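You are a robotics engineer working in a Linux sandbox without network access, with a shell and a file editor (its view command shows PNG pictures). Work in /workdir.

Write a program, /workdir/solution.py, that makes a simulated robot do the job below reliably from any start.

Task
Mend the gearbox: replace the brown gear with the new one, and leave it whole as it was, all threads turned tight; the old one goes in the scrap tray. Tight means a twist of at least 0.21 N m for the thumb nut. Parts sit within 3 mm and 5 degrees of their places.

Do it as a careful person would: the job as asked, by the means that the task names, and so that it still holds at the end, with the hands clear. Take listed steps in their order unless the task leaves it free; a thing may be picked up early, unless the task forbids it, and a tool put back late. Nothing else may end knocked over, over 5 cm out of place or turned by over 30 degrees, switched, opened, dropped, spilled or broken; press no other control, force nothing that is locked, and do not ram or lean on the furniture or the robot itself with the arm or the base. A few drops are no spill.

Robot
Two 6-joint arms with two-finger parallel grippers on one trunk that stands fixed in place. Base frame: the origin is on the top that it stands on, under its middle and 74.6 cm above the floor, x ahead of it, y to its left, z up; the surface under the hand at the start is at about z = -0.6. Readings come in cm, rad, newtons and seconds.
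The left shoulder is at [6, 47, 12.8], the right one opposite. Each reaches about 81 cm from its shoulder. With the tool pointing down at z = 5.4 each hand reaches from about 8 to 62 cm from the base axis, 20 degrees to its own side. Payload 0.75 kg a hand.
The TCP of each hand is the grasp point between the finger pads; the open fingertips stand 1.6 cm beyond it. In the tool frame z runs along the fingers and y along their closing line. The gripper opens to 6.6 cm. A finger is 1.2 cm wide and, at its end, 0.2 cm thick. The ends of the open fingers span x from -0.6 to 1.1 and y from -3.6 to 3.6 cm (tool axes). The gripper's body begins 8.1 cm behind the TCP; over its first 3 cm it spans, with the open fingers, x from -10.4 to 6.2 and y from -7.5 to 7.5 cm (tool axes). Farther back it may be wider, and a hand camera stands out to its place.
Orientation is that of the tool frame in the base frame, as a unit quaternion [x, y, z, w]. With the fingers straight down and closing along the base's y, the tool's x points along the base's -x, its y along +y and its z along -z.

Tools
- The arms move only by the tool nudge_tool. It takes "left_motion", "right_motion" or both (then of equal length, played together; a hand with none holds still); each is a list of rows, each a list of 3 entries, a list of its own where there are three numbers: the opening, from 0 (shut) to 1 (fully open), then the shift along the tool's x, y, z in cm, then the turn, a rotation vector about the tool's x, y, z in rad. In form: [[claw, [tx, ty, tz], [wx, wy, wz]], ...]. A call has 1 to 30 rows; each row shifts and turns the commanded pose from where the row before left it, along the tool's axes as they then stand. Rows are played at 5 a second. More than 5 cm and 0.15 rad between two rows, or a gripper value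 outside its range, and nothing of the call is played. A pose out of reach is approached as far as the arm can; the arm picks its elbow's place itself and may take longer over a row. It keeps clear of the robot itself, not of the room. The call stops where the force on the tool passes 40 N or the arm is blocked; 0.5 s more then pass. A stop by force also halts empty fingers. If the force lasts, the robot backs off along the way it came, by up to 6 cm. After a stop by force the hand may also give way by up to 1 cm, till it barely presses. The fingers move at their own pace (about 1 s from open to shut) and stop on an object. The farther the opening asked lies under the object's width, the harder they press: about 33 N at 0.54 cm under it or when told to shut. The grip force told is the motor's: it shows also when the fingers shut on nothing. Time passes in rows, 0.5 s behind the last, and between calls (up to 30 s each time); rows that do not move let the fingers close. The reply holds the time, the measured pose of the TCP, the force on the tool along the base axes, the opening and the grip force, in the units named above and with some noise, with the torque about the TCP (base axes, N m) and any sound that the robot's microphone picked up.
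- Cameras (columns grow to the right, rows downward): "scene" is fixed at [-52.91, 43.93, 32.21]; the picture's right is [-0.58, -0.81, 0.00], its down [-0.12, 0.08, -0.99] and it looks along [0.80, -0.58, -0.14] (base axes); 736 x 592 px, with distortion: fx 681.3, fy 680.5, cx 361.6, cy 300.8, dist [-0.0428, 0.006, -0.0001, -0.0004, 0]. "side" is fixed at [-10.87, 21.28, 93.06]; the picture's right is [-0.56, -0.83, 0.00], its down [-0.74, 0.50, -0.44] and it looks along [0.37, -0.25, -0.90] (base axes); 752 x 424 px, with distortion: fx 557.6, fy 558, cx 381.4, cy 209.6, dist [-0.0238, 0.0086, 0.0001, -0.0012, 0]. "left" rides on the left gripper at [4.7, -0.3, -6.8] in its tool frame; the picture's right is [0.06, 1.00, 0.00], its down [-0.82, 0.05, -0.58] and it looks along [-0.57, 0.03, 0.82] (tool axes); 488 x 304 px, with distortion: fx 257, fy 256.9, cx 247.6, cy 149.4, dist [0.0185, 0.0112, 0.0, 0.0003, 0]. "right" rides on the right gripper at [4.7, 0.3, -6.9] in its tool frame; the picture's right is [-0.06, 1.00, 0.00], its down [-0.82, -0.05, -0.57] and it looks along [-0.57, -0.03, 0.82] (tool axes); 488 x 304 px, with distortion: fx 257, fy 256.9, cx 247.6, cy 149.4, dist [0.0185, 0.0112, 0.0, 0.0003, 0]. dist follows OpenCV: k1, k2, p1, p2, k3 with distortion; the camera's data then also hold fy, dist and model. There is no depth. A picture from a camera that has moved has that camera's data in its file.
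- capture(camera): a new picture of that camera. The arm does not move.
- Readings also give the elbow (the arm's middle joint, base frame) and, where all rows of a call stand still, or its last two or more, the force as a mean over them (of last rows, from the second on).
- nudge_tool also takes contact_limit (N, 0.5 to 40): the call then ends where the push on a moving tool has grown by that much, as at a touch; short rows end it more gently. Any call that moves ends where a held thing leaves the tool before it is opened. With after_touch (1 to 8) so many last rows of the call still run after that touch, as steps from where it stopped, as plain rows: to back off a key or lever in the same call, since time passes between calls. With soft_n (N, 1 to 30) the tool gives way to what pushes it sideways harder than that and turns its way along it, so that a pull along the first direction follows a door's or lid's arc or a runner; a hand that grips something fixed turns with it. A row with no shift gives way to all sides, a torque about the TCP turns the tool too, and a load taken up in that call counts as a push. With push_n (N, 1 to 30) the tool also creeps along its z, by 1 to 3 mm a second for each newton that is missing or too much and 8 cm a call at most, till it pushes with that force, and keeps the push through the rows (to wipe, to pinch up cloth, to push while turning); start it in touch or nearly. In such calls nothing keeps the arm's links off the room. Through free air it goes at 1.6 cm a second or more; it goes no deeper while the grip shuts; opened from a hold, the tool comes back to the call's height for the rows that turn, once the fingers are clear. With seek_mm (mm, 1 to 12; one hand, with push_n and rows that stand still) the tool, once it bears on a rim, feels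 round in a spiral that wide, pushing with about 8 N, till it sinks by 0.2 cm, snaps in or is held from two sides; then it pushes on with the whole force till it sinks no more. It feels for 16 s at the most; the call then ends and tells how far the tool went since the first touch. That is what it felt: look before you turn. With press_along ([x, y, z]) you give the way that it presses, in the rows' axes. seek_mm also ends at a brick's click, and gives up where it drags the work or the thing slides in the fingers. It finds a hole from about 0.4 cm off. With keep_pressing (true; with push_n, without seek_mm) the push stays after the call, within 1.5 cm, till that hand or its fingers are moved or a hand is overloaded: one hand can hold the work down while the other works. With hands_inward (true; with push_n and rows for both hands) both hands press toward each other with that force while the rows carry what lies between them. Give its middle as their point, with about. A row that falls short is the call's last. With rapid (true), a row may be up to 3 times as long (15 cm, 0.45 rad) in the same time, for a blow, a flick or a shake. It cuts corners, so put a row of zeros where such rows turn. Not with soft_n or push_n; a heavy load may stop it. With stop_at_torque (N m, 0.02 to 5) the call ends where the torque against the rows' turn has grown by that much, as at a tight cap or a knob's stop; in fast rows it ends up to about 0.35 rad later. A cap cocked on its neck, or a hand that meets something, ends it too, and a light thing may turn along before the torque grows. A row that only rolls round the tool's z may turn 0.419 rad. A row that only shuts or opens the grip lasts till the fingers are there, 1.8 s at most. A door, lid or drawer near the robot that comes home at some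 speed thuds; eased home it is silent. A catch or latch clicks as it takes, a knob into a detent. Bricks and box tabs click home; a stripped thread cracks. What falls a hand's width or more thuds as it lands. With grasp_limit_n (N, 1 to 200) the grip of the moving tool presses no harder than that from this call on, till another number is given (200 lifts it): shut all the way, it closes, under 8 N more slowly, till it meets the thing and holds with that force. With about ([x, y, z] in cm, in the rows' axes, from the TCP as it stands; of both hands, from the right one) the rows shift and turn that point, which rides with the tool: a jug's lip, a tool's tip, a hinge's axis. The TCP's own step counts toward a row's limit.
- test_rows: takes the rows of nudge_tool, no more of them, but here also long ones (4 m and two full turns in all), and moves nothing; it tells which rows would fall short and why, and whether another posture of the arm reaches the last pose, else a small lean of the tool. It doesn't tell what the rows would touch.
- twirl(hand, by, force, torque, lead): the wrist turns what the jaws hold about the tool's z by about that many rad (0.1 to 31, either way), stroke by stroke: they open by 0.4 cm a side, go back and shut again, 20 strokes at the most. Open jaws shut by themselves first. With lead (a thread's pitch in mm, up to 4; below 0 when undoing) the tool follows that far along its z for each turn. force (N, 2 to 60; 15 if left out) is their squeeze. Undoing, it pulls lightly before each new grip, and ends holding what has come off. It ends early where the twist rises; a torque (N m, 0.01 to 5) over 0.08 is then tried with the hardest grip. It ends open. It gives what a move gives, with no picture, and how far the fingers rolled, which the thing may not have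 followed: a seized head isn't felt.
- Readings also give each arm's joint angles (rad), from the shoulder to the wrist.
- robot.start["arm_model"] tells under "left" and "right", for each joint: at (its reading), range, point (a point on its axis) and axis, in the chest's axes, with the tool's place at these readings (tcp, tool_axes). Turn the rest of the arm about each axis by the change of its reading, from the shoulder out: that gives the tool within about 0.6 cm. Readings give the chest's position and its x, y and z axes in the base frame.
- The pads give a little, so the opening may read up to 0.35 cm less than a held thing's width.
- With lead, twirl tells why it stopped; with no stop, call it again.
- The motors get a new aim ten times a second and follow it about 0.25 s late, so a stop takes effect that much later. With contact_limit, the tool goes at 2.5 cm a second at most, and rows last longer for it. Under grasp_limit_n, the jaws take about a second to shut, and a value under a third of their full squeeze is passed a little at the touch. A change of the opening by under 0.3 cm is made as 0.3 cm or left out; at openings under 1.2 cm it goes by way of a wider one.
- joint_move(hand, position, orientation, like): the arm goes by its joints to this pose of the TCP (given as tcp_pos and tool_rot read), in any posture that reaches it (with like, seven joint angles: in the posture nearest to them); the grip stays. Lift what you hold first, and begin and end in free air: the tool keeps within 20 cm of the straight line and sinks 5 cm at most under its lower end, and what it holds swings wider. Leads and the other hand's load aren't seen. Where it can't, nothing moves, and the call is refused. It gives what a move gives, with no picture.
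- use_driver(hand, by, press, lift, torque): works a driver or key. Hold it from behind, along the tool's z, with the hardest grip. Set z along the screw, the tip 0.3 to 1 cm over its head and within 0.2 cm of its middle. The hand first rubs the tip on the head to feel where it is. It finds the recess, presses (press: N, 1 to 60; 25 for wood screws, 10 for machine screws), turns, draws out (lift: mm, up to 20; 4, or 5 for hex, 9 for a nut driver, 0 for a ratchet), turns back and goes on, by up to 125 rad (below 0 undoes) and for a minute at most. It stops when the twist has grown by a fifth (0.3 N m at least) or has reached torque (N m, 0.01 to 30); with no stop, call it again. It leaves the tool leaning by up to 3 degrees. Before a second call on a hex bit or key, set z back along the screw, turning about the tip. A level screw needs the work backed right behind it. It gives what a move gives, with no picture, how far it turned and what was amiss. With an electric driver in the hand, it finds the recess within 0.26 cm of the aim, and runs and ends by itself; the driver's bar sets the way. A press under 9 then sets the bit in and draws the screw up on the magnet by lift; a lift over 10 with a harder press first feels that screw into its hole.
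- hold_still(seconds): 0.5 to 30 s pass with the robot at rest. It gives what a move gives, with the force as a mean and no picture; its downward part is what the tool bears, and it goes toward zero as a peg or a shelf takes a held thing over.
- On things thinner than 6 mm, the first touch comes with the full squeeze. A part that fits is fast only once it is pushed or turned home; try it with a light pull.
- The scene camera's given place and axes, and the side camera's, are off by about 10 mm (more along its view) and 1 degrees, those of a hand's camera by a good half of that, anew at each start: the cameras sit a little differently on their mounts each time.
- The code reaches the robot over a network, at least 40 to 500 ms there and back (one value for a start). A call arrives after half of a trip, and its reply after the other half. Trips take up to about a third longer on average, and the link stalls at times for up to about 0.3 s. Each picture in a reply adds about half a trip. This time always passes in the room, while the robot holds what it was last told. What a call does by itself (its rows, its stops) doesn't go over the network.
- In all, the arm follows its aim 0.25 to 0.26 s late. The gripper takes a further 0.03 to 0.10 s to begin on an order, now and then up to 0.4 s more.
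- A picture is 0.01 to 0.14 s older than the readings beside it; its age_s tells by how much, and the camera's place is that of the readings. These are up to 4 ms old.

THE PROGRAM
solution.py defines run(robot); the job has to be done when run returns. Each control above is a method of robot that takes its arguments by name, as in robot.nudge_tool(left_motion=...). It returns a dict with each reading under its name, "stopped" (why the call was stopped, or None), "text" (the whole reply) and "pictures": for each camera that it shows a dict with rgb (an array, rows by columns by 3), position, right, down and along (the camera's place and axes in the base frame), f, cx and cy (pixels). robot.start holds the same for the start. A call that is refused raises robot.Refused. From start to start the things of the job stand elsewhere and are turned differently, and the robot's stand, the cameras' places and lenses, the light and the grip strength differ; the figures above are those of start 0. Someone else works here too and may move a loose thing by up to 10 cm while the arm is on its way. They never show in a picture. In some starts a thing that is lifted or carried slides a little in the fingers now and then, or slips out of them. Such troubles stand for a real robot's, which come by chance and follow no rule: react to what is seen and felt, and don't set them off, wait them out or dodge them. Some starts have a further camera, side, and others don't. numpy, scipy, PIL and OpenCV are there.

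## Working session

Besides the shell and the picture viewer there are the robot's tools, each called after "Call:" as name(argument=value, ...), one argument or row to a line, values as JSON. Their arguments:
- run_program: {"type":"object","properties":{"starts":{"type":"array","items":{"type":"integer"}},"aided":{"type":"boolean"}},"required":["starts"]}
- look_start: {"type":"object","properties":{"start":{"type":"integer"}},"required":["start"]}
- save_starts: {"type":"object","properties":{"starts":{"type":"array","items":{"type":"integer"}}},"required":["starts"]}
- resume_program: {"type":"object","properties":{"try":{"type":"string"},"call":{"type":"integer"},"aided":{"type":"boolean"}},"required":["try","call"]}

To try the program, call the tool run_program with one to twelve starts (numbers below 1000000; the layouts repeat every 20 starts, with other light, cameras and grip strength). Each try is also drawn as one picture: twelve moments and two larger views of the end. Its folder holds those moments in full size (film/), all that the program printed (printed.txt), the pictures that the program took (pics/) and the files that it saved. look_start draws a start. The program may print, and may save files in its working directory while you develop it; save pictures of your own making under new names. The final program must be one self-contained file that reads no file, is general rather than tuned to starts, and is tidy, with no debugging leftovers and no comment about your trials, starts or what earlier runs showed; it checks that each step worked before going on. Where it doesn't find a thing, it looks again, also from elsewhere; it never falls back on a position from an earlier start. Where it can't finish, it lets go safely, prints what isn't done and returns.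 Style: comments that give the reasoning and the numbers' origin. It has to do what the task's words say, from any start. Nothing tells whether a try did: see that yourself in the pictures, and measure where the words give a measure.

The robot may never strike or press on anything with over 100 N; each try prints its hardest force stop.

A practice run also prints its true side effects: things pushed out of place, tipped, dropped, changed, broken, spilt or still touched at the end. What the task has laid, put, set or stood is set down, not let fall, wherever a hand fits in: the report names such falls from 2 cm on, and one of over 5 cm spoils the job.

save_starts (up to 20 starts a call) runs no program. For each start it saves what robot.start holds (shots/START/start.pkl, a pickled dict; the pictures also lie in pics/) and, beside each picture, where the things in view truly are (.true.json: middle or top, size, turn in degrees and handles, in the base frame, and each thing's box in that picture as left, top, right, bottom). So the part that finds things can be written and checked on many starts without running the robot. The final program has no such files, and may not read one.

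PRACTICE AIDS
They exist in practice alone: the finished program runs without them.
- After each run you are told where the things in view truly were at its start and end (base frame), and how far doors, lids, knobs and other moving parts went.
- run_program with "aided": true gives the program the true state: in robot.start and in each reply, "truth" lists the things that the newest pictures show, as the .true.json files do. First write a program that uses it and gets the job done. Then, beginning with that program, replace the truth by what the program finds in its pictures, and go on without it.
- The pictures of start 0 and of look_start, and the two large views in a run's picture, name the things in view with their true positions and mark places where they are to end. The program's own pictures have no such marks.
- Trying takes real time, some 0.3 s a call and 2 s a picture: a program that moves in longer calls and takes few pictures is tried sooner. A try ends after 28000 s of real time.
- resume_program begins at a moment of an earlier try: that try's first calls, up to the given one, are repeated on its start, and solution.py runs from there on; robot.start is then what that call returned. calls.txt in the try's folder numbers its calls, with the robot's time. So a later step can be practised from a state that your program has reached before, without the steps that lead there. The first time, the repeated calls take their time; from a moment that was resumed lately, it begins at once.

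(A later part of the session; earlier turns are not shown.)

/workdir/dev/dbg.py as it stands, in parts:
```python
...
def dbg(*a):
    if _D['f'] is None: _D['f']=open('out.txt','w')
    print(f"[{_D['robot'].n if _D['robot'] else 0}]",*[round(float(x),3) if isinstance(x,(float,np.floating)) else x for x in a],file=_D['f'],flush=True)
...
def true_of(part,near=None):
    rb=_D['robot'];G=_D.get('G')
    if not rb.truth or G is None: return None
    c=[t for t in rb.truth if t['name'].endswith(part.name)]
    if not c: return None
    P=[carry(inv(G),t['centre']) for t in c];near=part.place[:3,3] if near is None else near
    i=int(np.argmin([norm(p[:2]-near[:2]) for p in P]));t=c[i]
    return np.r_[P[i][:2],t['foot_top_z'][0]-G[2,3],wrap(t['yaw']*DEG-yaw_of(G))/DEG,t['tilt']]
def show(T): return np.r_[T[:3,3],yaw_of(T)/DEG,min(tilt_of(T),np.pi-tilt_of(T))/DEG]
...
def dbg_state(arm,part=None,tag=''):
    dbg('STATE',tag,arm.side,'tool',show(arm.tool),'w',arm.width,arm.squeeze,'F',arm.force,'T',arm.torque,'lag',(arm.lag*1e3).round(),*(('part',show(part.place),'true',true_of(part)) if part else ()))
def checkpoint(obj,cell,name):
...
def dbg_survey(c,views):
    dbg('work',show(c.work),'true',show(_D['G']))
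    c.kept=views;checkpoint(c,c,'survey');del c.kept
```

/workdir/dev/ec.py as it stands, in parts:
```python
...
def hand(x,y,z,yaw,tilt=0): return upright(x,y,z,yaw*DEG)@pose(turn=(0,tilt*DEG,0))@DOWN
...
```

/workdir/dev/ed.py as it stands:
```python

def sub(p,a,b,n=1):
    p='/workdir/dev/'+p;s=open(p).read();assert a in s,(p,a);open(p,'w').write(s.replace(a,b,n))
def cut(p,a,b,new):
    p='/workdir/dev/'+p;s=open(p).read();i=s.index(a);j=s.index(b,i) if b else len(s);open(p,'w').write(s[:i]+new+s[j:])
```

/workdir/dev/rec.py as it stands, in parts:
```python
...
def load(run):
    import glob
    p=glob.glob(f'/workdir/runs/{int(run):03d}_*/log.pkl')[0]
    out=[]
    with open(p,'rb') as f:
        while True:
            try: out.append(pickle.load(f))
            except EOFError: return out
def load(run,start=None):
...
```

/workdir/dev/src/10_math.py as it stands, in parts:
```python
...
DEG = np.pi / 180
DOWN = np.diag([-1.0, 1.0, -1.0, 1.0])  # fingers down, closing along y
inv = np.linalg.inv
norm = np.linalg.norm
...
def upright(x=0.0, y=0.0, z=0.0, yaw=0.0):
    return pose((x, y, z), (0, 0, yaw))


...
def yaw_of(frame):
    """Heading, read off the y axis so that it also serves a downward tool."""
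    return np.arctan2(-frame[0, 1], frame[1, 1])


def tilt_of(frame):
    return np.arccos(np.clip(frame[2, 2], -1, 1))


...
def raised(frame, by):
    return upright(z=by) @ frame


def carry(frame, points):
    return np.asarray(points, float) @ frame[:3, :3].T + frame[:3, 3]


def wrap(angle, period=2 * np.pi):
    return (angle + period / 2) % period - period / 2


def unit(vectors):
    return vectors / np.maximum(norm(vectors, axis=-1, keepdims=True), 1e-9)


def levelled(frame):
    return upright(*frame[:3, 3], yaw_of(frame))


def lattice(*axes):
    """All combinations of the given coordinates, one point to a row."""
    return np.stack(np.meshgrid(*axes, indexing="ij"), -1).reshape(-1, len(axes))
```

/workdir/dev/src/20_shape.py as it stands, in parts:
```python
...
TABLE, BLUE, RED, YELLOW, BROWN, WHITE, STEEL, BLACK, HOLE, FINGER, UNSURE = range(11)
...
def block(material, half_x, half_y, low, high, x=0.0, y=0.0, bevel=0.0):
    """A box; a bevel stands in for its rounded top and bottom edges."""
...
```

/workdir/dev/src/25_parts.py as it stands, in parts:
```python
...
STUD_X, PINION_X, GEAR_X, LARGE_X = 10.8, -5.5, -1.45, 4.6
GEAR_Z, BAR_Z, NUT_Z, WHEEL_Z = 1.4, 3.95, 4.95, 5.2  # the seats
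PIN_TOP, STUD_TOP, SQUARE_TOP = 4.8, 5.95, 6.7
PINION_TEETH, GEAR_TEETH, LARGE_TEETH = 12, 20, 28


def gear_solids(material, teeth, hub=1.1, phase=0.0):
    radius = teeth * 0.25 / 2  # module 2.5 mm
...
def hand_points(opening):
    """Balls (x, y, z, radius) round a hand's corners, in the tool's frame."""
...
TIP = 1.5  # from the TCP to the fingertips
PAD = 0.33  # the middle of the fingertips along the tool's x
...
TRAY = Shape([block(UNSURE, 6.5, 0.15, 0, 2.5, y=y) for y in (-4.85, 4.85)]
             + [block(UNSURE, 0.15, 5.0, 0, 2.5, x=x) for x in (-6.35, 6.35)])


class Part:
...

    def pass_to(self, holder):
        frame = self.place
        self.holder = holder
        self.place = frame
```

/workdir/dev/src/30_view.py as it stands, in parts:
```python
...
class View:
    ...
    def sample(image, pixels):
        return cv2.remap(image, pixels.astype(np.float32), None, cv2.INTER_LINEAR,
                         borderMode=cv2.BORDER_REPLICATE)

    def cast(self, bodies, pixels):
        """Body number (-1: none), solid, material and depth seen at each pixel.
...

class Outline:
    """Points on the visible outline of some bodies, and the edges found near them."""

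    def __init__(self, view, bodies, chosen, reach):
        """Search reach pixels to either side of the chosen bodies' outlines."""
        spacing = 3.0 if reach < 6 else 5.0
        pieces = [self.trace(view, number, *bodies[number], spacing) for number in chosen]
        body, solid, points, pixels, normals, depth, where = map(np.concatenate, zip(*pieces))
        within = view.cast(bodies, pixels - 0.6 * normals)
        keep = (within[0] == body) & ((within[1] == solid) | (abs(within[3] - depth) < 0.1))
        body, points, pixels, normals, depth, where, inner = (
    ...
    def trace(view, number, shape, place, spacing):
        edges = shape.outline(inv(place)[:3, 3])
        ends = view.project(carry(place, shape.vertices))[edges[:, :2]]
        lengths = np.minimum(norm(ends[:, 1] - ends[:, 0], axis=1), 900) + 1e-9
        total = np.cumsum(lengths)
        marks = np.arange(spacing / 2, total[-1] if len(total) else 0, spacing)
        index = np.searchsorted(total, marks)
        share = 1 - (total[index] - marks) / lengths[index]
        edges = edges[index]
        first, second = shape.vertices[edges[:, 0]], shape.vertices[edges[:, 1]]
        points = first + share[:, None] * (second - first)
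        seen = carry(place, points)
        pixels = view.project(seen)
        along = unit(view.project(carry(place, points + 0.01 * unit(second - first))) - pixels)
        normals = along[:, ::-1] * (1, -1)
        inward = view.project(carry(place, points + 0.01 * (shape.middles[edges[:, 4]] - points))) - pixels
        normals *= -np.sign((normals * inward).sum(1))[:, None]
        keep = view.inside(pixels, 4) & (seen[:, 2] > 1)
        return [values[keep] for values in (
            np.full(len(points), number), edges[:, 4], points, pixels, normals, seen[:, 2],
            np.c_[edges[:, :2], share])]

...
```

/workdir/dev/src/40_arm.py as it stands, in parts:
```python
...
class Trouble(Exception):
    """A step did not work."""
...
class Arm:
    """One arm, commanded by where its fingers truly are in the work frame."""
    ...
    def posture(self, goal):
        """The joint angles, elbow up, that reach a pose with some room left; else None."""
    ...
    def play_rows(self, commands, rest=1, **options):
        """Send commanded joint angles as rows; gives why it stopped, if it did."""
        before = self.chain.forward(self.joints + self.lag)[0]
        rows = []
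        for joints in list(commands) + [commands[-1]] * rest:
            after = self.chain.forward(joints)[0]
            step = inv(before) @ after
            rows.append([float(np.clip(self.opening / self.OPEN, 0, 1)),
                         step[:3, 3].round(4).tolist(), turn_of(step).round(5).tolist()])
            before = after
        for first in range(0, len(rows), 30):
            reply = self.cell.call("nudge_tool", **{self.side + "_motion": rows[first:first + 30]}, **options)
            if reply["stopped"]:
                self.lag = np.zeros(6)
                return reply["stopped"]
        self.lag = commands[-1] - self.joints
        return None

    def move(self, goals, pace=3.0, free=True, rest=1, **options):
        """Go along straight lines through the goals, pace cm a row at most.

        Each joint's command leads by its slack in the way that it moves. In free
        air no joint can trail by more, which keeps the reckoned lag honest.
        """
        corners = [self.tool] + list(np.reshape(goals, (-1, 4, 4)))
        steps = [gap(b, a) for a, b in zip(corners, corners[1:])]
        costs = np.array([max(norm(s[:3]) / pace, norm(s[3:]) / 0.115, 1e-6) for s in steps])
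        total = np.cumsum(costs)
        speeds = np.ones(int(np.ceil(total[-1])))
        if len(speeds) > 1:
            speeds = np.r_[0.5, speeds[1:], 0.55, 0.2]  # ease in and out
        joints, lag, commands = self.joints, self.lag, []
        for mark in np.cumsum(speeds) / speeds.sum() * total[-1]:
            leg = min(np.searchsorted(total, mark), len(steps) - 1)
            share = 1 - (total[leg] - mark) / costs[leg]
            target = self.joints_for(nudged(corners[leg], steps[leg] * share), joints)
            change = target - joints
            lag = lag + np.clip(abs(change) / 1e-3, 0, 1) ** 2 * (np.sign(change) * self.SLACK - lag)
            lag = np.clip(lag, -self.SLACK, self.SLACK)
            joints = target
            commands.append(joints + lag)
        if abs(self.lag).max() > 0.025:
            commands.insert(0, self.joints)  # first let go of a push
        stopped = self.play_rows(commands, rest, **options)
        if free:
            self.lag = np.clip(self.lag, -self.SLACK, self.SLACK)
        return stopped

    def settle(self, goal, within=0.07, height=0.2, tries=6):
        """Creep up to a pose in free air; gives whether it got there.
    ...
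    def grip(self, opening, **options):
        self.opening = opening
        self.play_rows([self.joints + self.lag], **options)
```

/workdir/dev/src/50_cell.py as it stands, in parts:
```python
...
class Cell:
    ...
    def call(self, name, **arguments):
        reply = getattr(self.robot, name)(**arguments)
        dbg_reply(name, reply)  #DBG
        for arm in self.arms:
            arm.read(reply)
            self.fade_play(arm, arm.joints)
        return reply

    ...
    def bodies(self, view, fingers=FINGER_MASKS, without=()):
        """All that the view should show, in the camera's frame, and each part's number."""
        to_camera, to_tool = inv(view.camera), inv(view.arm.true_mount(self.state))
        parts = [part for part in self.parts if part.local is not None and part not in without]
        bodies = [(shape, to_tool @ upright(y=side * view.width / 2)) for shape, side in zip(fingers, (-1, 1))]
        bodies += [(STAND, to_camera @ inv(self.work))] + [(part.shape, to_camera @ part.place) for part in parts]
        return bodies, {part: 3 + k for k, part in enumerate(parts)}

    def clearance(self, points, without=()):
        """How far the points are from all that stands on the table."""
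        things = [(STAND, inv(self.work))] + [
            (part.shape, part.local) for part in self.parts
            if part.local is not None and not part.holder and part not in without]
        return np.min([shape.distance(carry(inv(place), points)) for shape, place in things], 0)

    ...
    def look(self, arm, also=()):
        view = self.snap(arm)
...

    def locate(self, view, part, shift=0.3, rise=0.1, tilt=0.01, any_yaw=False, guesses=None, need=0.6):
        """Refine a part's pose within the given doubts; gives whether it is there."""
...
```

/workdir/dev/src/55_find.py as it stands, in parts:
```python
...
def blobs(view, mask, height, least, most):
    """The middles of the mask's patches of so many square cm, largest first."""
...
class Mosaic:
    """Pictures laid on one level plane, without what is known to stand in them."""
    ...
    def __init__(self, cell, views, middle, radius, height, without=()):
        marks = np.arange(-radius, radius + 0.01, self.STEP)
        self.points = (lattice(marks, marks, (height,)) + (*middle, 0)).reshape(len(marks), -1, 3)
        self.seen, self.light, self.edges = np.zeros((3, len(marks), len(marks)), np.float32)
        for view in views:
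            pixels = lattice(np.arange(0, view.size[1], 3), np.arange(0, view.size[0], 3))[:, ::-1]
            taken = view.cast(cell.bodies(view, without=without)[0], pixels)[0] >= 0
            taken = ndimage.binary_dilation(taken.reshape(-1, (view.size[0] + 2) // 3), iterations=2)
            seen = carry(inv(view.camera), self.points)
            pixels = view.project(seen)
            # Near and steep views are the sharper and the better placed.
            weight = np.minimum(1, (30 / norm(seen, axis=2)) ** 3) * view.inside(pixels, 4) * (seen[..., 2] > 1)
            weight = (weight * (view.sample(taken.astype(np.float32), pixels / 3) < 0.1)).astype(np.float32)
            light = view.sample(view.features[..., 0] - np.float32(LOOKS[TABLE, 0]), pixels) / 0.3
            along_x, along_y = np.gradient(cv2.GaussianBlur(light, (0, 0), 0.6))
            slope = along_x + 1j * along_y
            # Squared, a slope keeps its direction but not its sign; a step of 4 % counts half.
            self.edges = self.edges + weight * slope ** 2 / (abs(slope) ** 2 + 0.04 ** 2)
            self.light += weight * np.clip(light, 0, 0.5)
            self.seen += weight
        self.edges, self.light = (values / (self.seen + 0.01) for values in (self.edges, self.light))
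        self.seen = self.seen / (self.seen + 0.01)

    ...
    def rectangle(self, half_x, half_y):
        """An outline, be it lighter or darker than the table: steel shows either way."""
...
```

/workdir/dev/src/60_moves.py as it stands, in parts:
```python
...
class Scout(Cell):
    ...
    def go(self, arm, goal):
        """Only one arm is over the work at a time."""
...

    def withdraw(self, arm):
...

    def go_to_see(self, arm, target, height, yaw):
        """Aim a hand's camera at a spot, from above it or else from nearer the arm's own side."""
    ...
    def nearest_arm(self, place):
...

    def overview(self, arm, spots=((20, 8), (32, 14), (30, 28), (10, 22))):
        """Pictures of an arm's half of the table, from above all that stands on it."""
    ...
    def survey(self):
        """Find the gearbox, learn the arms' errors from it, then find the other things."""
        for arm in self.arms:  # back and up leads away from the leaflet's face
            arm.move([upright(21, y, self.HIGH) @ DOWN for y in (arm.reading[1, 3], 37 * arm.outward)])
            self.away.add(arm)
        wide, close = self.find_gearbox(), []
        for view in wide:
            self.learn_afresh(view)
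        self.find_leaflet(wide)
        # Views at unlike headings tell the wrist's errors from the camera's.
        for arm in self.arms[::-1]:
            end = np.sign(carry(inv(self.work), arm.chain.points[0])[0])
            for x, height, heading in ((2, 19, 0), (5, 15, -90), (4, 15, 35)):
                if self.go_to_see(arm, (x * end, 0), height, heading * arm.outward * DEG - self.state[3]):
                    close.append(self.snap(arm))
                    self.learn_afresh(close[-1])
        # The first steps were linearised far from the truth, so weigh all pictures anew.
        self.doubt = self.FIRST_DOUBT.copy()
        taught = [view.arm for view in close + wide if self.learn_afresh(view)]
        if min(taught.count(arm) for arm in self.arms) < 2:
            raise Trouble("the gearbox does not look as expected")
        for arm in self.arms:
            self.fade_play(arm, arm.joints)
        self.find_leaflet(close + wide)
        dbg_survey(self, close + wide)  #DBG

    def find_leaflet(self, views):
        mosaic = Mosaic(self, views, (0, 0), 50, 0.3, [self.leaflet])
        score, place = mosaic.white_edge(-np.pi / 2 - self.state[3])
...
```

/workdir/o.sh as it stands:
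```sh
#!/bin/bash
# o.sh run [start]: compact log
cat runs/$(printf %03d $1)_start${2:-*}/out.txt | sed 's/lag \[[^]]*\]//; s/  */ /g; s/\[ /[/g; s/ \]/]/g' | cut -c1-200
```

```bash
cd /workdir/dev && python3 - <<'E'
from ed import *
sub('dbg.py',"c.kept=views;checkpoint(c,c,'survey');del c.kept","_D['views']=views")
sub('src/25_parts.py',"for x in (-6.35, 6.35)])","for x in (-6.35, 6.35)]\n             + [block(TABLE, 6.4, 4.9, 0, TRAY_FLOOR)])")
sub('src/25_parts.py',"PINION_TEETH, GEAR_TEETH, LARGE_TEETH = 12, 20, 28\n","PINION_TEETH, GEAR_TEETH, LARGE_TEETH = 12, 20, 28\nPITCH = 0.125  # of the studs' M8 thread\nTRAY_FLOOR = 0.4\n")
sub('src/30_view.py',"\n\nclass Outline:",'''
    def covered(self, bodies):
        """A mask of the pixels on or right beside the bodies."""
        pixels = lattice(np.arange(1, self.size[1], 3), np.arange(1, self.size[0], 3))[:, ::-1]
        mask = (self.cast(bodies, pixels)[0] >= 0).reshape(-1, (self.size[0] + 1) // 3)
        return cv2.resize(ndimage.binary_dilation(mask, iterations=2).astype(np.float32), self.size.tolist())


class Outline:''')
cut('src/55_find.py',"            pixels = lattice(np.arange(0, view.size[1]","            seen = carry","            taken = view.covered(cell.bodies(view, without=without)[0])\n")
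sub('src/55_find.py',"view.sample(taken.astype(np.float32), pixels / 3)","view.sample(taken, pixels)")
sub('src/60_moves.py',"""        dbg_survey(self, close + wide)  #DBG
""","""        dbg_survey(self, close + wide)  #DBG
        for part in (self.new, self.tray):
            self.find(part, close + wide)
""")
open('src/60_moves.py','a').write('''
    def candidates(self, part, views, middle, radius):
        """Places within radius of the middle where the pictures may show a part, best first."""
        if part in (self.tray, self.bar):
            half_x, half_y, height = (6.35, 4.85, 2.4) if part is self.tray else part.shape.high
            score, place = Mosaic(self, views, middle, radius + half_x, height, [part]).rectangle(half_x, half_y)
            dbg("rectangle", part.name, score, show(place), true_of(part, place[:3, 3]))  #DBG
            return [place] if score > 0.3 else []
        # A part may lie on the gearbox or in the tray, but is none of the things of its own colour.
        colour, (reach, _, top) = part.shape.materials[0], part.shape.high
        under = [other for other in self.parts if other is part
                 or (colour not in other.shape.materials and other is not self.leaflet)]
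        found = []
        for view in views:
            mask = view.mask(colour) & (view.covered(self.bodies(view, without=under)[0]) < 0.5)
            found += [(abs(area / (3.5 * reach ** 2) - 1), *spot)
                      for area, spot in blobs(view, mask, 0.45 * top, reach ** 2, 7 * reach ** 2)]
        places = []
        for _, *spot in sorted(found):
            if norm(np.subtract(spot, middle)) < radius and all(norm(spot - place[:2, 3]) > 2 for place in places):
                places.append(upright(*spot))
        return places[:4]

    def confirm(self, part, middle):
        """Look closely at a spot from up to three sides; gives whether the part is near it."""
        views = []
        arm = self.nearest_arm(upright(*middle))
        for heading in (0, -80, 70):
            if not self.go_to_see(arm, middle, 17, heading * arm.outward * DEG - self.state[3]):
                continue
            views.append(self.look(arm))
            guesses = self.candidates(part, views if part is self.tray else views[-1:], middle, 14)
            if part is self.tray and guesses:
                part.local = guesses[0]
                return True
            if part is self.bar:
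                guesses += [guess @ upright(yaw=np.pi) for guess in guesses]
            if guesses and self.locate(views[-1], part, 0.6, 0.4, 0.03, part is not self.bar, guesses):
                return True
        return False

    def find(self, part, views=()):
        """Look for a loose thing where it was, in the given pictures, and then all over the table."""
        if part.local is not None and self.confirm(part, part.place[:2, 3]):
            return
        for again in (False, True):
            if again:
                views = [view for arm in self.arms for view in self.overview(arm)]
            if views and any(self.confirm(part, place[:2, 3]) for place in self.candidates(part, views, (0, 0), 45)):
                return
        raise Trouble("the %s is not in sight" % part.name)
''')
p='src/40_arm.py'
cut(p,"        for first in range(0, len(rows), 30):","    def move",'''        for first in range(0, len(rows), 30):
            stopped = self.cell.call("nudge_tool", **{self.side + "_motion": rows[first:first + 30]}, **options)["stopped"]
            self.lag = np.zeros(6) if stopped else commands[min(first + 29, len(commands) - 1)] - self.joints
            if self.load and self.width < self.load.grip_width - 0.7:
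                lost = self.load
                lost.pass_to(None)
                raise Trouble("the %s slipped out of the fingers" % lost.name)
            if stopped and "stop_at_torque" not in options:
                raise Trouble("the %s arm stopped: %s" % (self.side, stopped))
            if stopped:
                return stopped
        return None

''')
cut('src/25_parts.py',"    def pass_to",None,'''    def pass_to(self, holder):
        frame = self.place
        if self.holder:
            self.holder.load = None
        if holder:
            holder.load = self
        self.holder = holder
        self.place = frame

    def near_seat(self, height):
        """Whether it is on its pin, less than this far above its seat."""
        shift = self.place[:3, 3] - self.seat[:3, 3]
        return norm(shift[:2]) < 0.4 and -0.4 < shift[2] < height
''')
E
cat > src/70_hands.py <<'E'
# ----------------------------------------------------------------------------
# Taking, setting down, fitting and screwing
# ----------------------------------------------------------------------------

class Fitter(Scout):
    """The steps in which a hand touches something."""

    # The task asks for 0.21 N m, the reading is good to about 0.04, and the
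    # fingers slip round a nut at about 0.55.
    TIGHT = 0.34

    @staticmethod
    def grasp(part, place, turn):
        """The tool's pose for holding a part at a place, turned against it."""
        return place @ upright(z=part.grip_height + TIP, yaw=turn) @ DOWN @ upright(-PAD)

    @staticmethod
    def opening_for(part):
        return min(part.grip_width + 1.8, Arm.OPEN)

    @staticmethod
    def lift_for(part, place):
        """How far a part has to rise from a place to be free."""
        on_pin = norm((place - part.seat)[:2, 3]) < 1
        return max(part.entry - place[2, 3], 0) + 1.7 if on_pin else 2.5

    def strain(self, arm, part, place, turn):
        """How awkward it is to hold a part at a place like this; infinite if it can't be done."""
        tool = self.grasp(part, place, turn)
        postures = [arm.posture(raised(tool, self.lift_for(part, place) + 1.5))]
        postures.append(None if postures[0] is None else arm.posture(tool))
        if postures[1] is None:
            return np.inf
        balls = hand_points(self.opening_for(part))
        room = self.clearance(carry(tool, balls[:, :3]), [part]) - balls[:, 3]
        if room.min() < 0:
            return np.inf
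        cramped = np.maximum(3 * balls[:, 3] - room, 0).max()
        stretched = max(1.0 - postures[0][2], 0) + max(abs(postures[1][5]) - 2.5, 0)
        # The camera should face the plate's middle, whose outline guides the hand.
        facing = -tool[:2, 0] @ unit((0.1, 0) - place[:2, 3]) * min(norm(place[:2, 3]) / 5, 1)
        across = tool[1, 0] ** 2 * (norm(place[:2, 3]) < 5)
        return cramped + 3 * stretched + 0.4 * (1 - facing + across)

    def resting(self, part):
        """A part's pose without the small tilts that are only errors of sight."""
        return levelled(part.place) if tilt_of(part.place) < 5 * DEG else part.place

    def take(self, arm, part, turn):
        """Close the fingers on a part, looking at it on the way down."""
        heading = yaw_of(part.place) + turn
        above = part.shape.high[2] - part.grip_height
        arm.opening = self.opening_for(part)
        self.go(arm, raised(self.grasp(part, self.resting(part), turn), above + 2.5))
        if not self.locate(self.look(arm), part, 0.5, 0.25, 0.03, any_yaw=part.period < 1):
            raise Trouble("the %s is not where it was" % part.name)
        if part in (self.old, self.new):
            turn = heading - yaw_of(part.place)
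        for height, within in ((2.2, 0.15), (0, 0.08)):
            goal = raised(self.grasp(part, self.resting(part), turn), height)
            arm.move(goal, 0.6)
            arm.settle(goal, within, 0.12 + height / 10, 4)
            if norm((goal - arm.tool)[:3, 3]) > 0.4:
                raise Trouble("the hand does not get to the %s" % part.name)
            if height and not self.locate(self.look(arm), part, 0.2, 0.15, 0.03):
                raise Trouble("the %s is not where it was" % part.name)
        self.shut(arm, part)
        self.check_load(arm)

    def shut(self, arm, part):
        arm.grip(0)
        dbg_state(arm, part, "shut")  #DBG
        if abs(arm.width - part.grip_width) > 0.4:
            raise Trouble("the fingers did not close on the %s" % part.name)
        part.pass_to(arm)

    def check_load(self, arm):
        """See how the part sits in the fingers; it may have slid."""
        part, view = arm.load, self.look(arm)
        if not (self.locate(view, part, 0.15, 0.15, 0.04, need=0.7)
                or self.locate(view, part, 0.4, 0.5, 0.15, any_yaw=part.period < 1, need=0.5)):
            raise Trouble("the %s does not sit well in the fingers" % part.name)

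    def lift(self, arm):
        part = arm.load
        goal = raised(arm.tool, self.lift_for(part, part.place))
        arm.move(goal, 0.35, contact_limit=25)
        dbg_state(arm, part, "lifted")  #DBG
        if goal[2, 3] - arm.tool[2, 3] > 1.1:
            raise Trouble("the %s does not come free" % part.name)

    def lower(self, arm, target, shakes=0):
        """Press the held part down to its target; gives whether it got there.

        The arm is a spring of about 20 N/cm, so aiming at most 1 cm below where the
        part is bounds the push. Where it sticks, it is circled and twisted ever more
        widely under that push, till chamfers or teeth find each other.
        """
        part, stalls = arm.load, 0
        for _ in range(30):
            left = part.place[2, 3] - target[2, 3]
            aim = raised(target, max(left - (1.0 if stalls else 0.8), -0.6 if shakes else -0.3))
            radius, twist = 0.09 * stalls, stalls * min(0.13 / part.shape.high[0], 3 * DEG)
            way = [upright(radius * np.cos(angle), radius * np.sin(angle)) @ aim @ upright(yaw=twist * np.sin(1.5 * angle))
                   for angle in np.linspace(0, 4 * np.pi, 25) if stalls and shakes]
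            arm.move([place @ inv(part.local) for place in way + [aim]], 0.2, free=False)
            dbg_state(arm, part, "lower %d" % stalls)  #DBG
            now = part.place[2, 3] - target[2, 3]
            if now < 0.1 or (now < 0.28 and left - now < 0.1):
                return True
            stalls = stalls + 1 if left - now < 0.25 else 0
            if stalls > max(shakes, 1):
                return not shakes and now < 0.6
        return False

    def let_go(self, arm):
        """Ease the push, open, and leave upward."""
        part = arm.load
        arm.move(arm.tool)
        part.pass_to(None)
        arm.grip(self.opening_for(part))
        arm.move(raised(arm.tool, part.shape.high[2] - part.grip_height + 2), 0.8)
        if not self.locate(self.look(arm), part, 0.2, 0.3, 0.04, any_yaw=part.period < 1):
            raise Trouble("the %s did not stay where it was put" % part.name)

    def set_down(self, arm, target):
        part = arm.load
        self.go(arm, raised(target, 2.0) @ inv(part.local))
        self.check_load(arm)
        arm.move(raised(target, 0.8) @ inv(part.local), 0.4)
        if not self.lower(arm, target):
            raise Trouble("the %s met something on its way down" % part.name)
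        self.let_go(arm)

    def line_up(self, arm, target):
        """Bring the held part to just above its pin, to about half a millimetre."""
        part = arm.load
        over = raised(target, part.entry - target[2, 3])
        self.go(arm, raised(over, 1.7) @ inv(part.local))
        for _ in range(2):
            self.check_load(arm)
            arm.settle(raised(over, 0.45) @ inv(part.local), 0.05, 0.2, 5)
        dbg_state(arm, part, "lined up")  #DBG
        if norm((part.place - target)[:2, 3]) > 0.3:
            raise Trouble("the %s does not get over its place" % part.name)

    def fit(self, arm, target):
        part = arm.load
        self.line_up(arm, target)
        seated = self.lower(arm, target, shakes=4)
        self.check_load(arm)
        if not (seated and part.near_seat(0.35)):
            raise Trouble("the %s does not go home" % part.name)

    def sweep(self, arm, nut):
        """The headings, an eighth of a turn apart, through which a hand can turn a nut.

        The opening reads least, and the grip is firmest, at such headings halfway
        between those of the nut's own axes.
        """
        runs, last = [[]], np.inf
        for heading in yaw_of(nut.place) + (np.arange(16) + 0.5) * np.pi / 4:
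            if max(self.strain(arm, nut, nut.seat, heading + more) for more in (-0.15, 0.15)) == np.inf:
                runs.append([])
                continue
            roll = arm.posture(self.grasp(nut, nut.seat, heading))[5]
            if abs(roll - last) > 1.5:  # the wrist's stop lies between
                runs.append([])
            runs[-1].append(heading)
            last = roll
        return max(runs, key=len)[:7]

    def swing(self, arm, nut, first, last, rise=0.0, **options):
        """Turn the hand round a stud; if it holds the nut, follow the thread."""
        low = nut.place[2, 3] + rise
        high = low + (last - first) / (2 * np.pi) * PITCH * (arm.load is nut)
        count = int(abs(last - first) / 0.1) + 2
        hold = inv(nut.local) if arm.load else self.grasp(nut, np.eye(4), 0)
        way = [upright(*nut.seat[:2, 3], height, heading - yaw_of(hold)) @ hold
               for heading, height in np.linspace((first, low), (last, high), count)]
        stopped = arm.move(way, free=not arm.load, **options)
        if not arm.load:
            arm.settle(way[-1], 0.12, 0.12, 4)
        return stopped

    def regrip(self, arm, nut, first, last):
        nut.pass_to(None)
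        arm.grip(self.opening_for(nut))
        self.swing(arm, nut, first, last)
        self.shut(arm, nut)

    def pull(self, arm, nut):
        """Whether a nut follows a pull of some 15 N; on its thread it gives 1 mm at most."""
        tool = arm.tool
        arm.move(raised(tool, 0.8), 0.25, free=False, rest=2)
        dbg_state(arm, nut, "pull")  #DBG
        if arm.tool[2, 3] - tool[2, 3] > 0.25:
            return True
        arm.move(tool, free=False)
        return False

    def unscrew(self, arm, nut):
        """Ends with the nut in the fingers, off its thread."""
        headings = self.sweep(arm, nut)
        if len(headings) < 2:
            raise Trouble("there is no room to turn the thumb nut")
        first, last = headings[0], headings[-1]
        self.take(arm, nut, first - yaw_of(nut.place))
        for _ in range(int(10 * 2 * np.pi / (last - first))):  # the stud has 8 turns at most
            self.swing(arm, nut, first, last)
            self.check_load(arm)
            if nut.place[2, 3] > NUT_Z + 0.5 and self.pull(arm, nut):
                return
            self.regrip(arm, nut, last, first)
        raise Trouble("the thumb nut does not come off")

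    def screw_on(self, arm, nut):
        """Start the held nut on its stud, run it down and tighten it."""
        threaded = nut.near_seat(0.9)
        headings = self.sweep(arm, nut)
        if len(headings) < 2:
            raise Trouble("there is no room to turn the thumb nut")
        first, last = headings[-1], headings[0]
        if threaded:
            heading = last + (yaw_of(arm.tool) - last + 0.4) % (2 * np.pi) - 0.4
        else:
            target = nut.seat @ upright(yaw=first + yaw_of(nut.place) - yaw_of(arm.tool))
            self.line_up(arm, target)
            arm.move(raised(target, 0.3) @ inv(nut.local), 0.2, free=False)
            dbg_state(arm, nut, "on stud")  #DBG
            self.swing(arm, nut, first, last, rise=-0.4)
            self.check_load(arm)
            if not nut.near_seat(0.95) or self.pull(arm, nut):
                raise Trouble("the thumb nut's thread does not take")
            heading = last
        # The wrist's own friction shows in the torque; the free turns tell how much.
        free, twist, stopped, turned = [], 0.0, False, 0.0
        while turned < 10 * 2 * np.pi:
            if heading < last + 0.02:
                self.regrip(arm, nut, heading, first)
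                self.check_load(arm)
                heading = first
            # Once the nut bears, 4 degrees add about 0.06 N m.
            step = min(4 * DEG if stopped or twist > 0.1 else np.pi / 2, heading - last)
            before = yaw_of(arm.tool)
            stopped = self.swing(arm, nut, heading, heading - step, rest=2,
                                 **({"stop_at_torque": 0.13} if step > 0.1 else {}))
            step = wrap(before - yaw_of(arm.tool)) if stopped else step
            heading, turned = heading - step, turned + max(step, 0.2)
            twist = arm.torque[2] - np.median(free + [0.1])
            dbg_state(arm, nut, "twist %.2f" % twist)  #DBG
            if twist < 0.1 and step > 0.5 and not stopped:
                free.append(arm.torque[2])
            if twist > self.TIGHT - 0.05:
                readings = [self.call("hold_still", seconds=0.5)[arm.side + "_torque"][2] for _ in range(3)]
                twist = np.mean(readings) - np.median(free + [0.1])
                dbg("held twist", twist, readings, np.median(free + [0.1]))  #DBG
                if twist > self.TIGHT:
                    return twist
        raise Trouble("the thumb nut does not get tight")
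E
cat > src/80_job.py <<'E'
# ----------------------------------------------------------------------------
# The job
# ----------------------------------------------------------------------------

class Job(Fitter):
    """Decides which hand brings each part where, and tries again after trouble."""

    def turns_for(self, part):
        if part is self.bar:
            return [0, np.pi]
        return (np.arange(8) + 0.5 * (part in self.nuts)) * np.pi / 4

    def easiest(self, arm, part, *places):
        """The least strain of one grip on a part at all these places, and its turn."""
        return min((sum(self.strain(arm, part, place, turn) for place in places), turn)
                   for turn in self.turns_for(part))

    def best_heading(self, arm, target, period):
        """Of the targets that are as good as this one, the easiest for the present grip."""
        part = arm.load
        turn = yaw_of(arm.tool) - yaw_of(part.place)
        return min((target @ upright(yaw=yaw) for yaw in np.arange(0, 2 * np.pi - 0.01, period)),
                   key=lambda place: self.strain(arm, part, place, turn)
                   + 0.1 * abs(wrap(yaw_of(place) - yaw_of(part.place))))

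    def free_spot(self, part, arms, turn):
        """A bare place on the table near the part, where all these arms can handle it."""
        marks = np.arange(-40.0, 41)
        spots = lattice(marks, marks, (0,))
        space = np.min([self.clearance(spots + (0, 0, height), [part]) for height in (0.2, 1.0, 2.2)], 0)
        outer = carry(self.work, spots)
        space = np.minimum(space, outer[:, 0] + 2)  # the table may end just behind the mast
        reaches = {arm: norm((outer - arm.chain.points[0])[:, :2], axis=1) for arm in self.arms}
        farthest = np.max([reaches[arm] for arm in arms], 0)
        costs = norm((spots - part.place[:3, 3])[:, :2], axis=1) + 2 * np.maximum(farthest - 48, 0)
        # The narrow strip that both arms reach is kept for passing parts across.
        shared = np.clip(58 - np.max(list(reaches.values()), 0), 0, 6) * 3 * (len(arms) == 1)
        half_length, half_width = part.shape.high[:2]
        options = []
        for yaw in np.arange(-90, 91, 15) * DEG if part is self.bar else (0,):
            line = np.linspace(-1, 1, 13)[:, None] * (half_length - half_width) * (np.cos(yaw), np.sin(yaw))
            under = (spots[:, None, :2] + line - marks[0]).transpose(2, 0, 1)
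            gaps, blocks = (ndimage.map_coordinates(values.reshape(len(marks), -1), under, order=1)
                            for values in (space - half_width, shared))
            total = costs + 6 * np.maximum(4 - gaps.min(1), 0) + blocks.max(1) + 3 * abs(yaw)
            options += [(total[k], *spots[k], yaw) for k in np.flatnonzero((gaps.min(1) > 1.2) & (farthest < 55))]
        for _, *spot in sorted(options)[:400:4]:
            place = upright(*spot)
            if part is self.bar and self.strain(arms[0], part, place, turn) > 3:
                continue
            if all(self.easiest(arm, part, place)[0] < 3 for arm in arms):
                return place
        raise Trouble("there is no free spot for the %s" % part.name)

    def plan(self, part, target):
        """The arm and grip for a part, and the arms that must reach a stop on the table, if any."""
        source, options, givers = self.resting(part), [], []
        for arm in self.arms:
            strain, turn = self.easiest(arm, part, source)
            options.append((strain + 100 * (target is not None), turn, arm, target is None))
            if target is not None:
                giving = self.easiest(arm, part, target)[0]
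                givers.append((giving, arm))
                # A gear or nut fits at any heading, so its two ends do not depend on each other.
                both = (strain + giving, turn) if part.period < 1 else self.easiest(arm, part, source, target)
                options.append((*both, arm, True))
        strain, turn, arm, direct = min(options, key=lambda option: option[0])
        giving, giver = min(givers, key=lambda option: option[0], default=(0, arm))
        dbg("plan", part.name, arm.side, strain, turn / DEG, direct)  #DBG
        if strain + giving == np.inf:
            raise Trouble("no hand reaches the %s or its place" % part.name)
        return arm, turn, [] if direct and target is not None else [arm] + [giver] * (giver is not arm)

    def put_aside(self, arm, spot):
        self.set_down(arm, spot if arm.load is self.bar else self.best_heading(arm, spot, np.pi / 6))

    def pick_up(self, arm, part, turn):
        if part in self.nuts and part.near_seat(1.0):
            self.unscrew(arm, part)
        else:
            self.take(arm, part, turn)
        self.lift(arm)

    def fetch(self, part, target):
        """Get a part into a hand that reaches the target, by way of the table if need be."""
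        for _ in range(3):
            arm, turn, stop = self.plan(part, target)
            spot = self.free_spot(part, stop, turn) if stop else None
            self.pick_up(arm, part, turn)
            if not stop:
                return arm
            self.put_aside(arm, spot)
        raise Trouble("the %s cannot be passed across" % part.name)

    def remove(self, part):
        if self.clearance(carry(part.place, [(0, 0, 0)]), [part]).min() > 3:
            return  # an earlier attempt has left it on the table
        arm, turn, stop = self.plan(part, None)
        spot = self.free_spot(part, stop, turn)
        self.pick_up(arm, part, turn)
        self.put_aside(arm, spot)

    def in_tray(self, part):
        return (abs((inv(self.tray.place) @ part.place)[:3, 3]) < (4.5, 3.0, 1.2)).all()

    def scrap(self, part):
        self.find(self.tray)
        if not self.in_tray(part):
            target = raised(self.tray.place, TRAY_FLOOR)
            arm = self.fetch(part, target)
            self.put_aside(arm, target)
            self.find(self.tray)
        if not self.in_tray(part):
            raise Trouble("the %s is not in the tray" % part.name)

    def read_teeth(self):
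        """See how the pinion and the large gear stand: the new gear and the wheel must match."""
        arm = min(self.arms, key=lambda arm: self.easiest(arm, self.new, self.new.seat)[0])
        for gear in (self.pinion, self.large):
            for heading in (0, 60, -60):
                arm.opening = arm.OPEN
                if (self.go_to_see(arm, gear.seat[:2, 3], 12, heading * DEG - self.state[3])
                        and self.locate(self.look(arm), gear, 0.08, 0.1, 0.01, True, [gear.seat], 0.5)):
                    break
            else:
                raise Trouble("the %s is not in its place" % gear.name)
        pinion, large = (wrap(yaw_of(gear.place), gear.period) for gear in (self.pinion, self.large))
        phase = np.angle(np.exp(-1j * pinion * PINION_TEETH) + np.exp(-1j * large * LARGE_TEETH))
        self.new.seat = upright(GEAR_X, 0, GEAR_Z, phase / GEAR_TEETH)
        self.wheel.seat = upright(PINION_X, 0, WHEEL_Z, pinion)

    def refit(self, part):
        if part in (self.new, self.bar):
            self.read_teeth()
        arm = self.fetch(part, part.seat)
        self.fit(arm, self.best_heading(arm, part.seat, part.period))
        self.let_go(arm)
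        if not part.near_seat(0.3) or tilt_of(part.place) > 4 * DEG:
            raise Trouble("the %s does not sit in its place" % part.name)

    def tighten(self, nut):
        if nut.near_seat(0.9):
            arm, turn, _ = self.plan(nut, None)
            self.take(arm, nut, turn)
        else:
            arm = self.fetch(nut, nut.seat)
        twist = self.screw_on(arm, nut)
        self.let_go(arm)
        if not nut.near_seat(0.3):
            raise Trouble("the thumb nut is tight before it is down")
        print("thumb nut tightened to %.2f N m" % twist)

    def recover(self, part):
        """After trouble: get the hands empty and clear, and see where the part is."""
        raise

    def mend(self):
        steps = [(self.remove, part) for part in (self.wheel, *self.nuts, self.bar)]
        steps += [(self.scrap, self.old), (self.refit, self.new), (self.refit, self.bar)]
        steps += [(self.tighten, nut) for nut in self.nuts[::-1]] + [(self.refit, self.wheel)]
        steps = steps[getattr(self, "done", 0):]  #DBG
        for step, part in steps:
            checkpoint(self, self, "s%d" % getattr(self, "done", 0))  #DBG
            dbg("STEP", step.__name__, part.name)  #DBG
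            step(part)
            self.done = getattr(self, "done", 0) + 1  #DBG


def run(robot):
    job = Job(robot)
    job.survey()
    job.mend()
    for arm in job.arms:
        job.withdraw(arm)
E
python3 build.py dev
```

```text
(no output)
```

Call:
run_program(
  starts=[2],
  aided=true,
)

```text
start 2: the program crashed; ended at 907 s after 361 calls; force stops 0; side effects: gd gear is still touched; picture: runs/017_start2/film.png
truly, at the start (base frame, cm): brass pinion middle [32.4, 20.0, 3.2], turned -85.0 degrees; large gear middle [33.4, 9.9, 1.8], turned -85.0 degrees; new gear middle [12.8, -6.1, 0.4], turned -29.0 degrees; bridge bar middle [32.9, 14.5, 3.6], turned -85.0 degrees; hand wheel middle [32.4, 20.0, 7.0], turned -85.0 degrees; thumb nut middle [32.0, 25.2, 5.0], turned -85.0 degrees; thumb nut middle [33.9, 3.7, 5.0], turned -85.0 degrees; brown gear middle [32.8, 15.9, 1.8], turned -85.0 degrees; scrap top [44.8, -15.7, -0.4], turned 70.0 degrees; scrap tray middle [44.8, -15.7, 0.4], turned 70.0 degrees; leaflet middle [57.7, 27.6, 12.4], turned -75.0 degrees
truly, at the end (base frame, cm): brass pinion middle [32.4, 20.0, 3.2], turned -85.0 degrees; large gear middle [33.4, 9.9, 1.8], turned -85.0 degrees; new gear middle [33.2, 15.6, 5.0], turned -157.0 degrees; bridge bar middle [42.9, 16.4, -0.3], turned -85.0 degrees; hand wheel middle [20.4, 19.3, 1.8], turned -25.0 degrees; thumb nut middle [31.1, 35.5, 0.0], turned 35.0 degrees; thumb nut middle [22.4, 9.5, 0.0], turned 156.0 degrees; brown gear middle [44.9, -15.8, 0.8], turned 101.0 degrees; leaflet middle [57.7, 27.6, 12.4], turned -75.0 degrees; scrap tray middle [44.8, -15.7, 0.4], turned 70.0 degrees
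Traceback (most recent call last):
  File "solution.py", line 1725, in run
    try: _run(dbg_start(robot))
         ~~~~^^^^^^^^^^^^^^^^^^
  File "solution.py", line 1638, in run
    job.mend()
    ~~~~~~~~^^
  File "solution.py", line 1631, in mend
    step(part)
    ~~~~^^^^^^
  File "solution.py", line 1602, in refit
    self.fit(arm, self.best_heading(arm, part.seat, part.period))
    ~~~~~~~~^^^^^^^^^^^^^^^^^^^^^^^^^^^^^^^^^^^^^^^^^^^^^^^^^^^^^
  File "solution.py", line 1357, in fit
    raise Trouble("the %s does not go home" % part.name)
<run_path>.Trouble: the new gear does not go home
```

```bash
cd /workdir && ./o.sh 17 | grep -v -e learn -e spot -e settle | cut -c1-170 | tail -30
```

```text
[297] plan brown gear right 0.014 0.0 True
[300] locate brown gear hits 164 share 0.88 [13.05 -12.87 -0.12 120.32 0.42] true [13.1 -12.84 0.02 120.95 0.]
[306] locate brown gear hits 171 share 0.87 [13.08 -12.84 -0.12 120.39 0.61] true [13.1 -12.84 0.02 120.95 0.]
[312] STATE shut right tool [12.98 -12.62 2.64 120.55 0.21] w 2.07 33.3 F [0.9 1.8 0.3] T [-0.02 0.02 -0.03] part [13.08 -12.84 -0.12 120.39 0.61] true [13.2 -12.85 0.02 
[313] locate brown gear hits 150 share 0.86 [13.15 -12.9 -0.13 120.33 0.37] true [13.2 -12.85 0.02 120.95 0.] inhand [-0.34 0. -2.76 -0.22 0.45]
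[314] STATE lifted right tool [13.27 -12.76 4.48 120.53 0.87] w 2.07 33.2 F [0. 0.1 -3.1] T [0.07 0. -0.02] part [13.47 -13.06 1.72 120.31 1.28] true [13.49 -12.97 1.72 1
[316] locate brown gear hits 153 share 0.87 [30.7 9.19 2.85 -175.28 1.11] true [30.7 9.1 2.72 -175.05 1.] inhand [-0.33 -0. -2.77 -0.25 0.45]
[318] STATE lower 0 right tool [30.94 9.3 3.22 -174.49 0.64] w 2.07 33.2 F [-0.5 -0.3 5.8] T [-0.08 -0.1 0.09] part [31.24 9.31 0.45 -174.74 0.22] true [31.21 9.25 0.42 -
[322] locate brown gear hits 168 share 0.84 [31.19 9.32 0.45 -174.94 1.01] true [31.21 9.25 0.42 -174.05 0.]
[324] rectangle scrap tray 0.671 [31.07 9.48 0. 157.5 0.] [31.1 9.16 0.02 154.95 0.]
[324] CHECKPOINT s5
[324] STEP refit new gear
[327] locate pinion hits 36 share 0.57 [-5.49 0.04 1.41 -0.4 0.29] true [-5.55 -0.05 1.42 -0.05 0.]
[329] locate large gear hits 175 share 0.84 [4.62 0.01 1.47 -0.05 0.19] true [4.6 0.06 1.42 -0.05 0.]
[329] plan new gear left 0.287 135.0 True
[331] locate new gear hits 153 share 0.79 [18.61 -21.99 -0.04 1.89 0.55] true [18.72 -21.87 0.02 55.95 0.]
[334] locate new gear hits 152 share 0.81 [18.59 -21.96 -0.04 1.89 0.46] true [18.72 -21.87 0.02 55.95 0.]
[340] STATE shut left tool [18.28 -21.57 2.71 137.15 0.32] w 2.04 33.5 F [0. -6.9 1.2] T [0. 0. 0.05] part [18.59 -21.96 -0.04 1.89 0.46] true [18.55 -21.55 0.02 56.95 0.
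[341] locate new gear hits 132 share 0.78 [18.47 -21.74 -0.02 2.87 0.26] true [18.55 -21.55 0.02 56.95 0.] inhand [-0.25 -0.02 -2.73 -134.28 0.57]
[342] STATE lifted left tool [17.89 -21.5 4.23 137.31 1.04] w 2.04 32.7 F [-0.8 -0.4 -3.6] T [-0.09 0.02 -0.01] part [18.04 -21.67 1.5 3.02 0.82] true [18.15 -21.52 1.52 
[344] locate new gear hits 121 share 0.81 [-1.43 0.16 6.73 -125.18 0.43] true [-1.41 0.19 6.62 -71.05 1.] inhand [-0.24 -0.02 -2.76 -134.07 0.76]
[350] locate new gear hits 133 share 0.80 [-1.43 -0.08 5.15 -126.57 0.3] true [-1.43 -0.01 5.02 -72.05 1.] inhand [-0.24 -0.02 -2.75 -134.04 0.64]
[353] STATE lined up left tool [-1.24 0.04 7.9 7.47 0.71] w 2.04 32.8 F [1. -1.4 -1.8] T [0.02 0.06 -0.06] part [-1.44 0. 5.15 -126.58 0.19] true [-1.42 0.09 5.02 -72.05 
[354] STATE lower 0 left tool [-1.21 0.16 7.44 8.04 0.79] w 2.04 32.7 F [1.2 -1.3 6.6] T [0.06 0.12 -0.09] part [-1.42 0.13 4.68 -126.01 0.17] true [-1.41 0.19 4.62 -72.0
[355] STATE lower 0 left tool [-1.21 0.17 7.44 8.04 1.02] w 2.04 33.0 F [0.7 1.2 14.4] T [0.22 0.22 -0.02] part [-1.41 0.15 4.69 -126.01 0.38] true [-1.41 0.19 4.62 -72.0
[356] STATE lower 1 left tool [-1.21 0.16 7.44 8.04 1.48] w 2.04 33.1 F [-0.6 0.1 9.7] T [0.07 0.15 -0.08] part [-1.39 0.15 4.68 -126.01 0.84] true [-1.41 0.19 4.62 -71.0
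[357] STATE lower 2 left tool [-1.02 0.33 7.45 7.47 1.82] w 2.04 33.0 F [0.6 -0.8 6.5] T [-0.05 -0.08 -0.11] part [-1.19 0.33 4.7 -126.59 1.18] true [-1.2 0.37 4.62 -72.0
[358] STATE lower 3 left tool [-1.06 0.25 7.45 7.47 1.82] w 2.04 33.2 F [2.7 -3.1 8.7] T [0.08 0.12 -0.08] part [-1.23 0.25 4.7 -126.59 1.18] true [-1.2 0.27 4.62 -72.05 
[360] STATE lower 4 left tool [-0.91 0.32 7.43 7.43 1.7] w 2.04 33.4 F [2.1 -3. 8.1] T [0.12 0.09 -0.07] part [-1.09 0.32 4.67 -126.62 1.06] true [-1.1 0.36 4.62 -72.05 1
[361] locate new gear hits 128 share 0.78 [-1.15 0.31 4.7 -126.15 0.49] true [-1.1 0.36 4.62 -72.05 1.] inhand [-0.28 -0.03 -2.73 -133.55 1.64]
```

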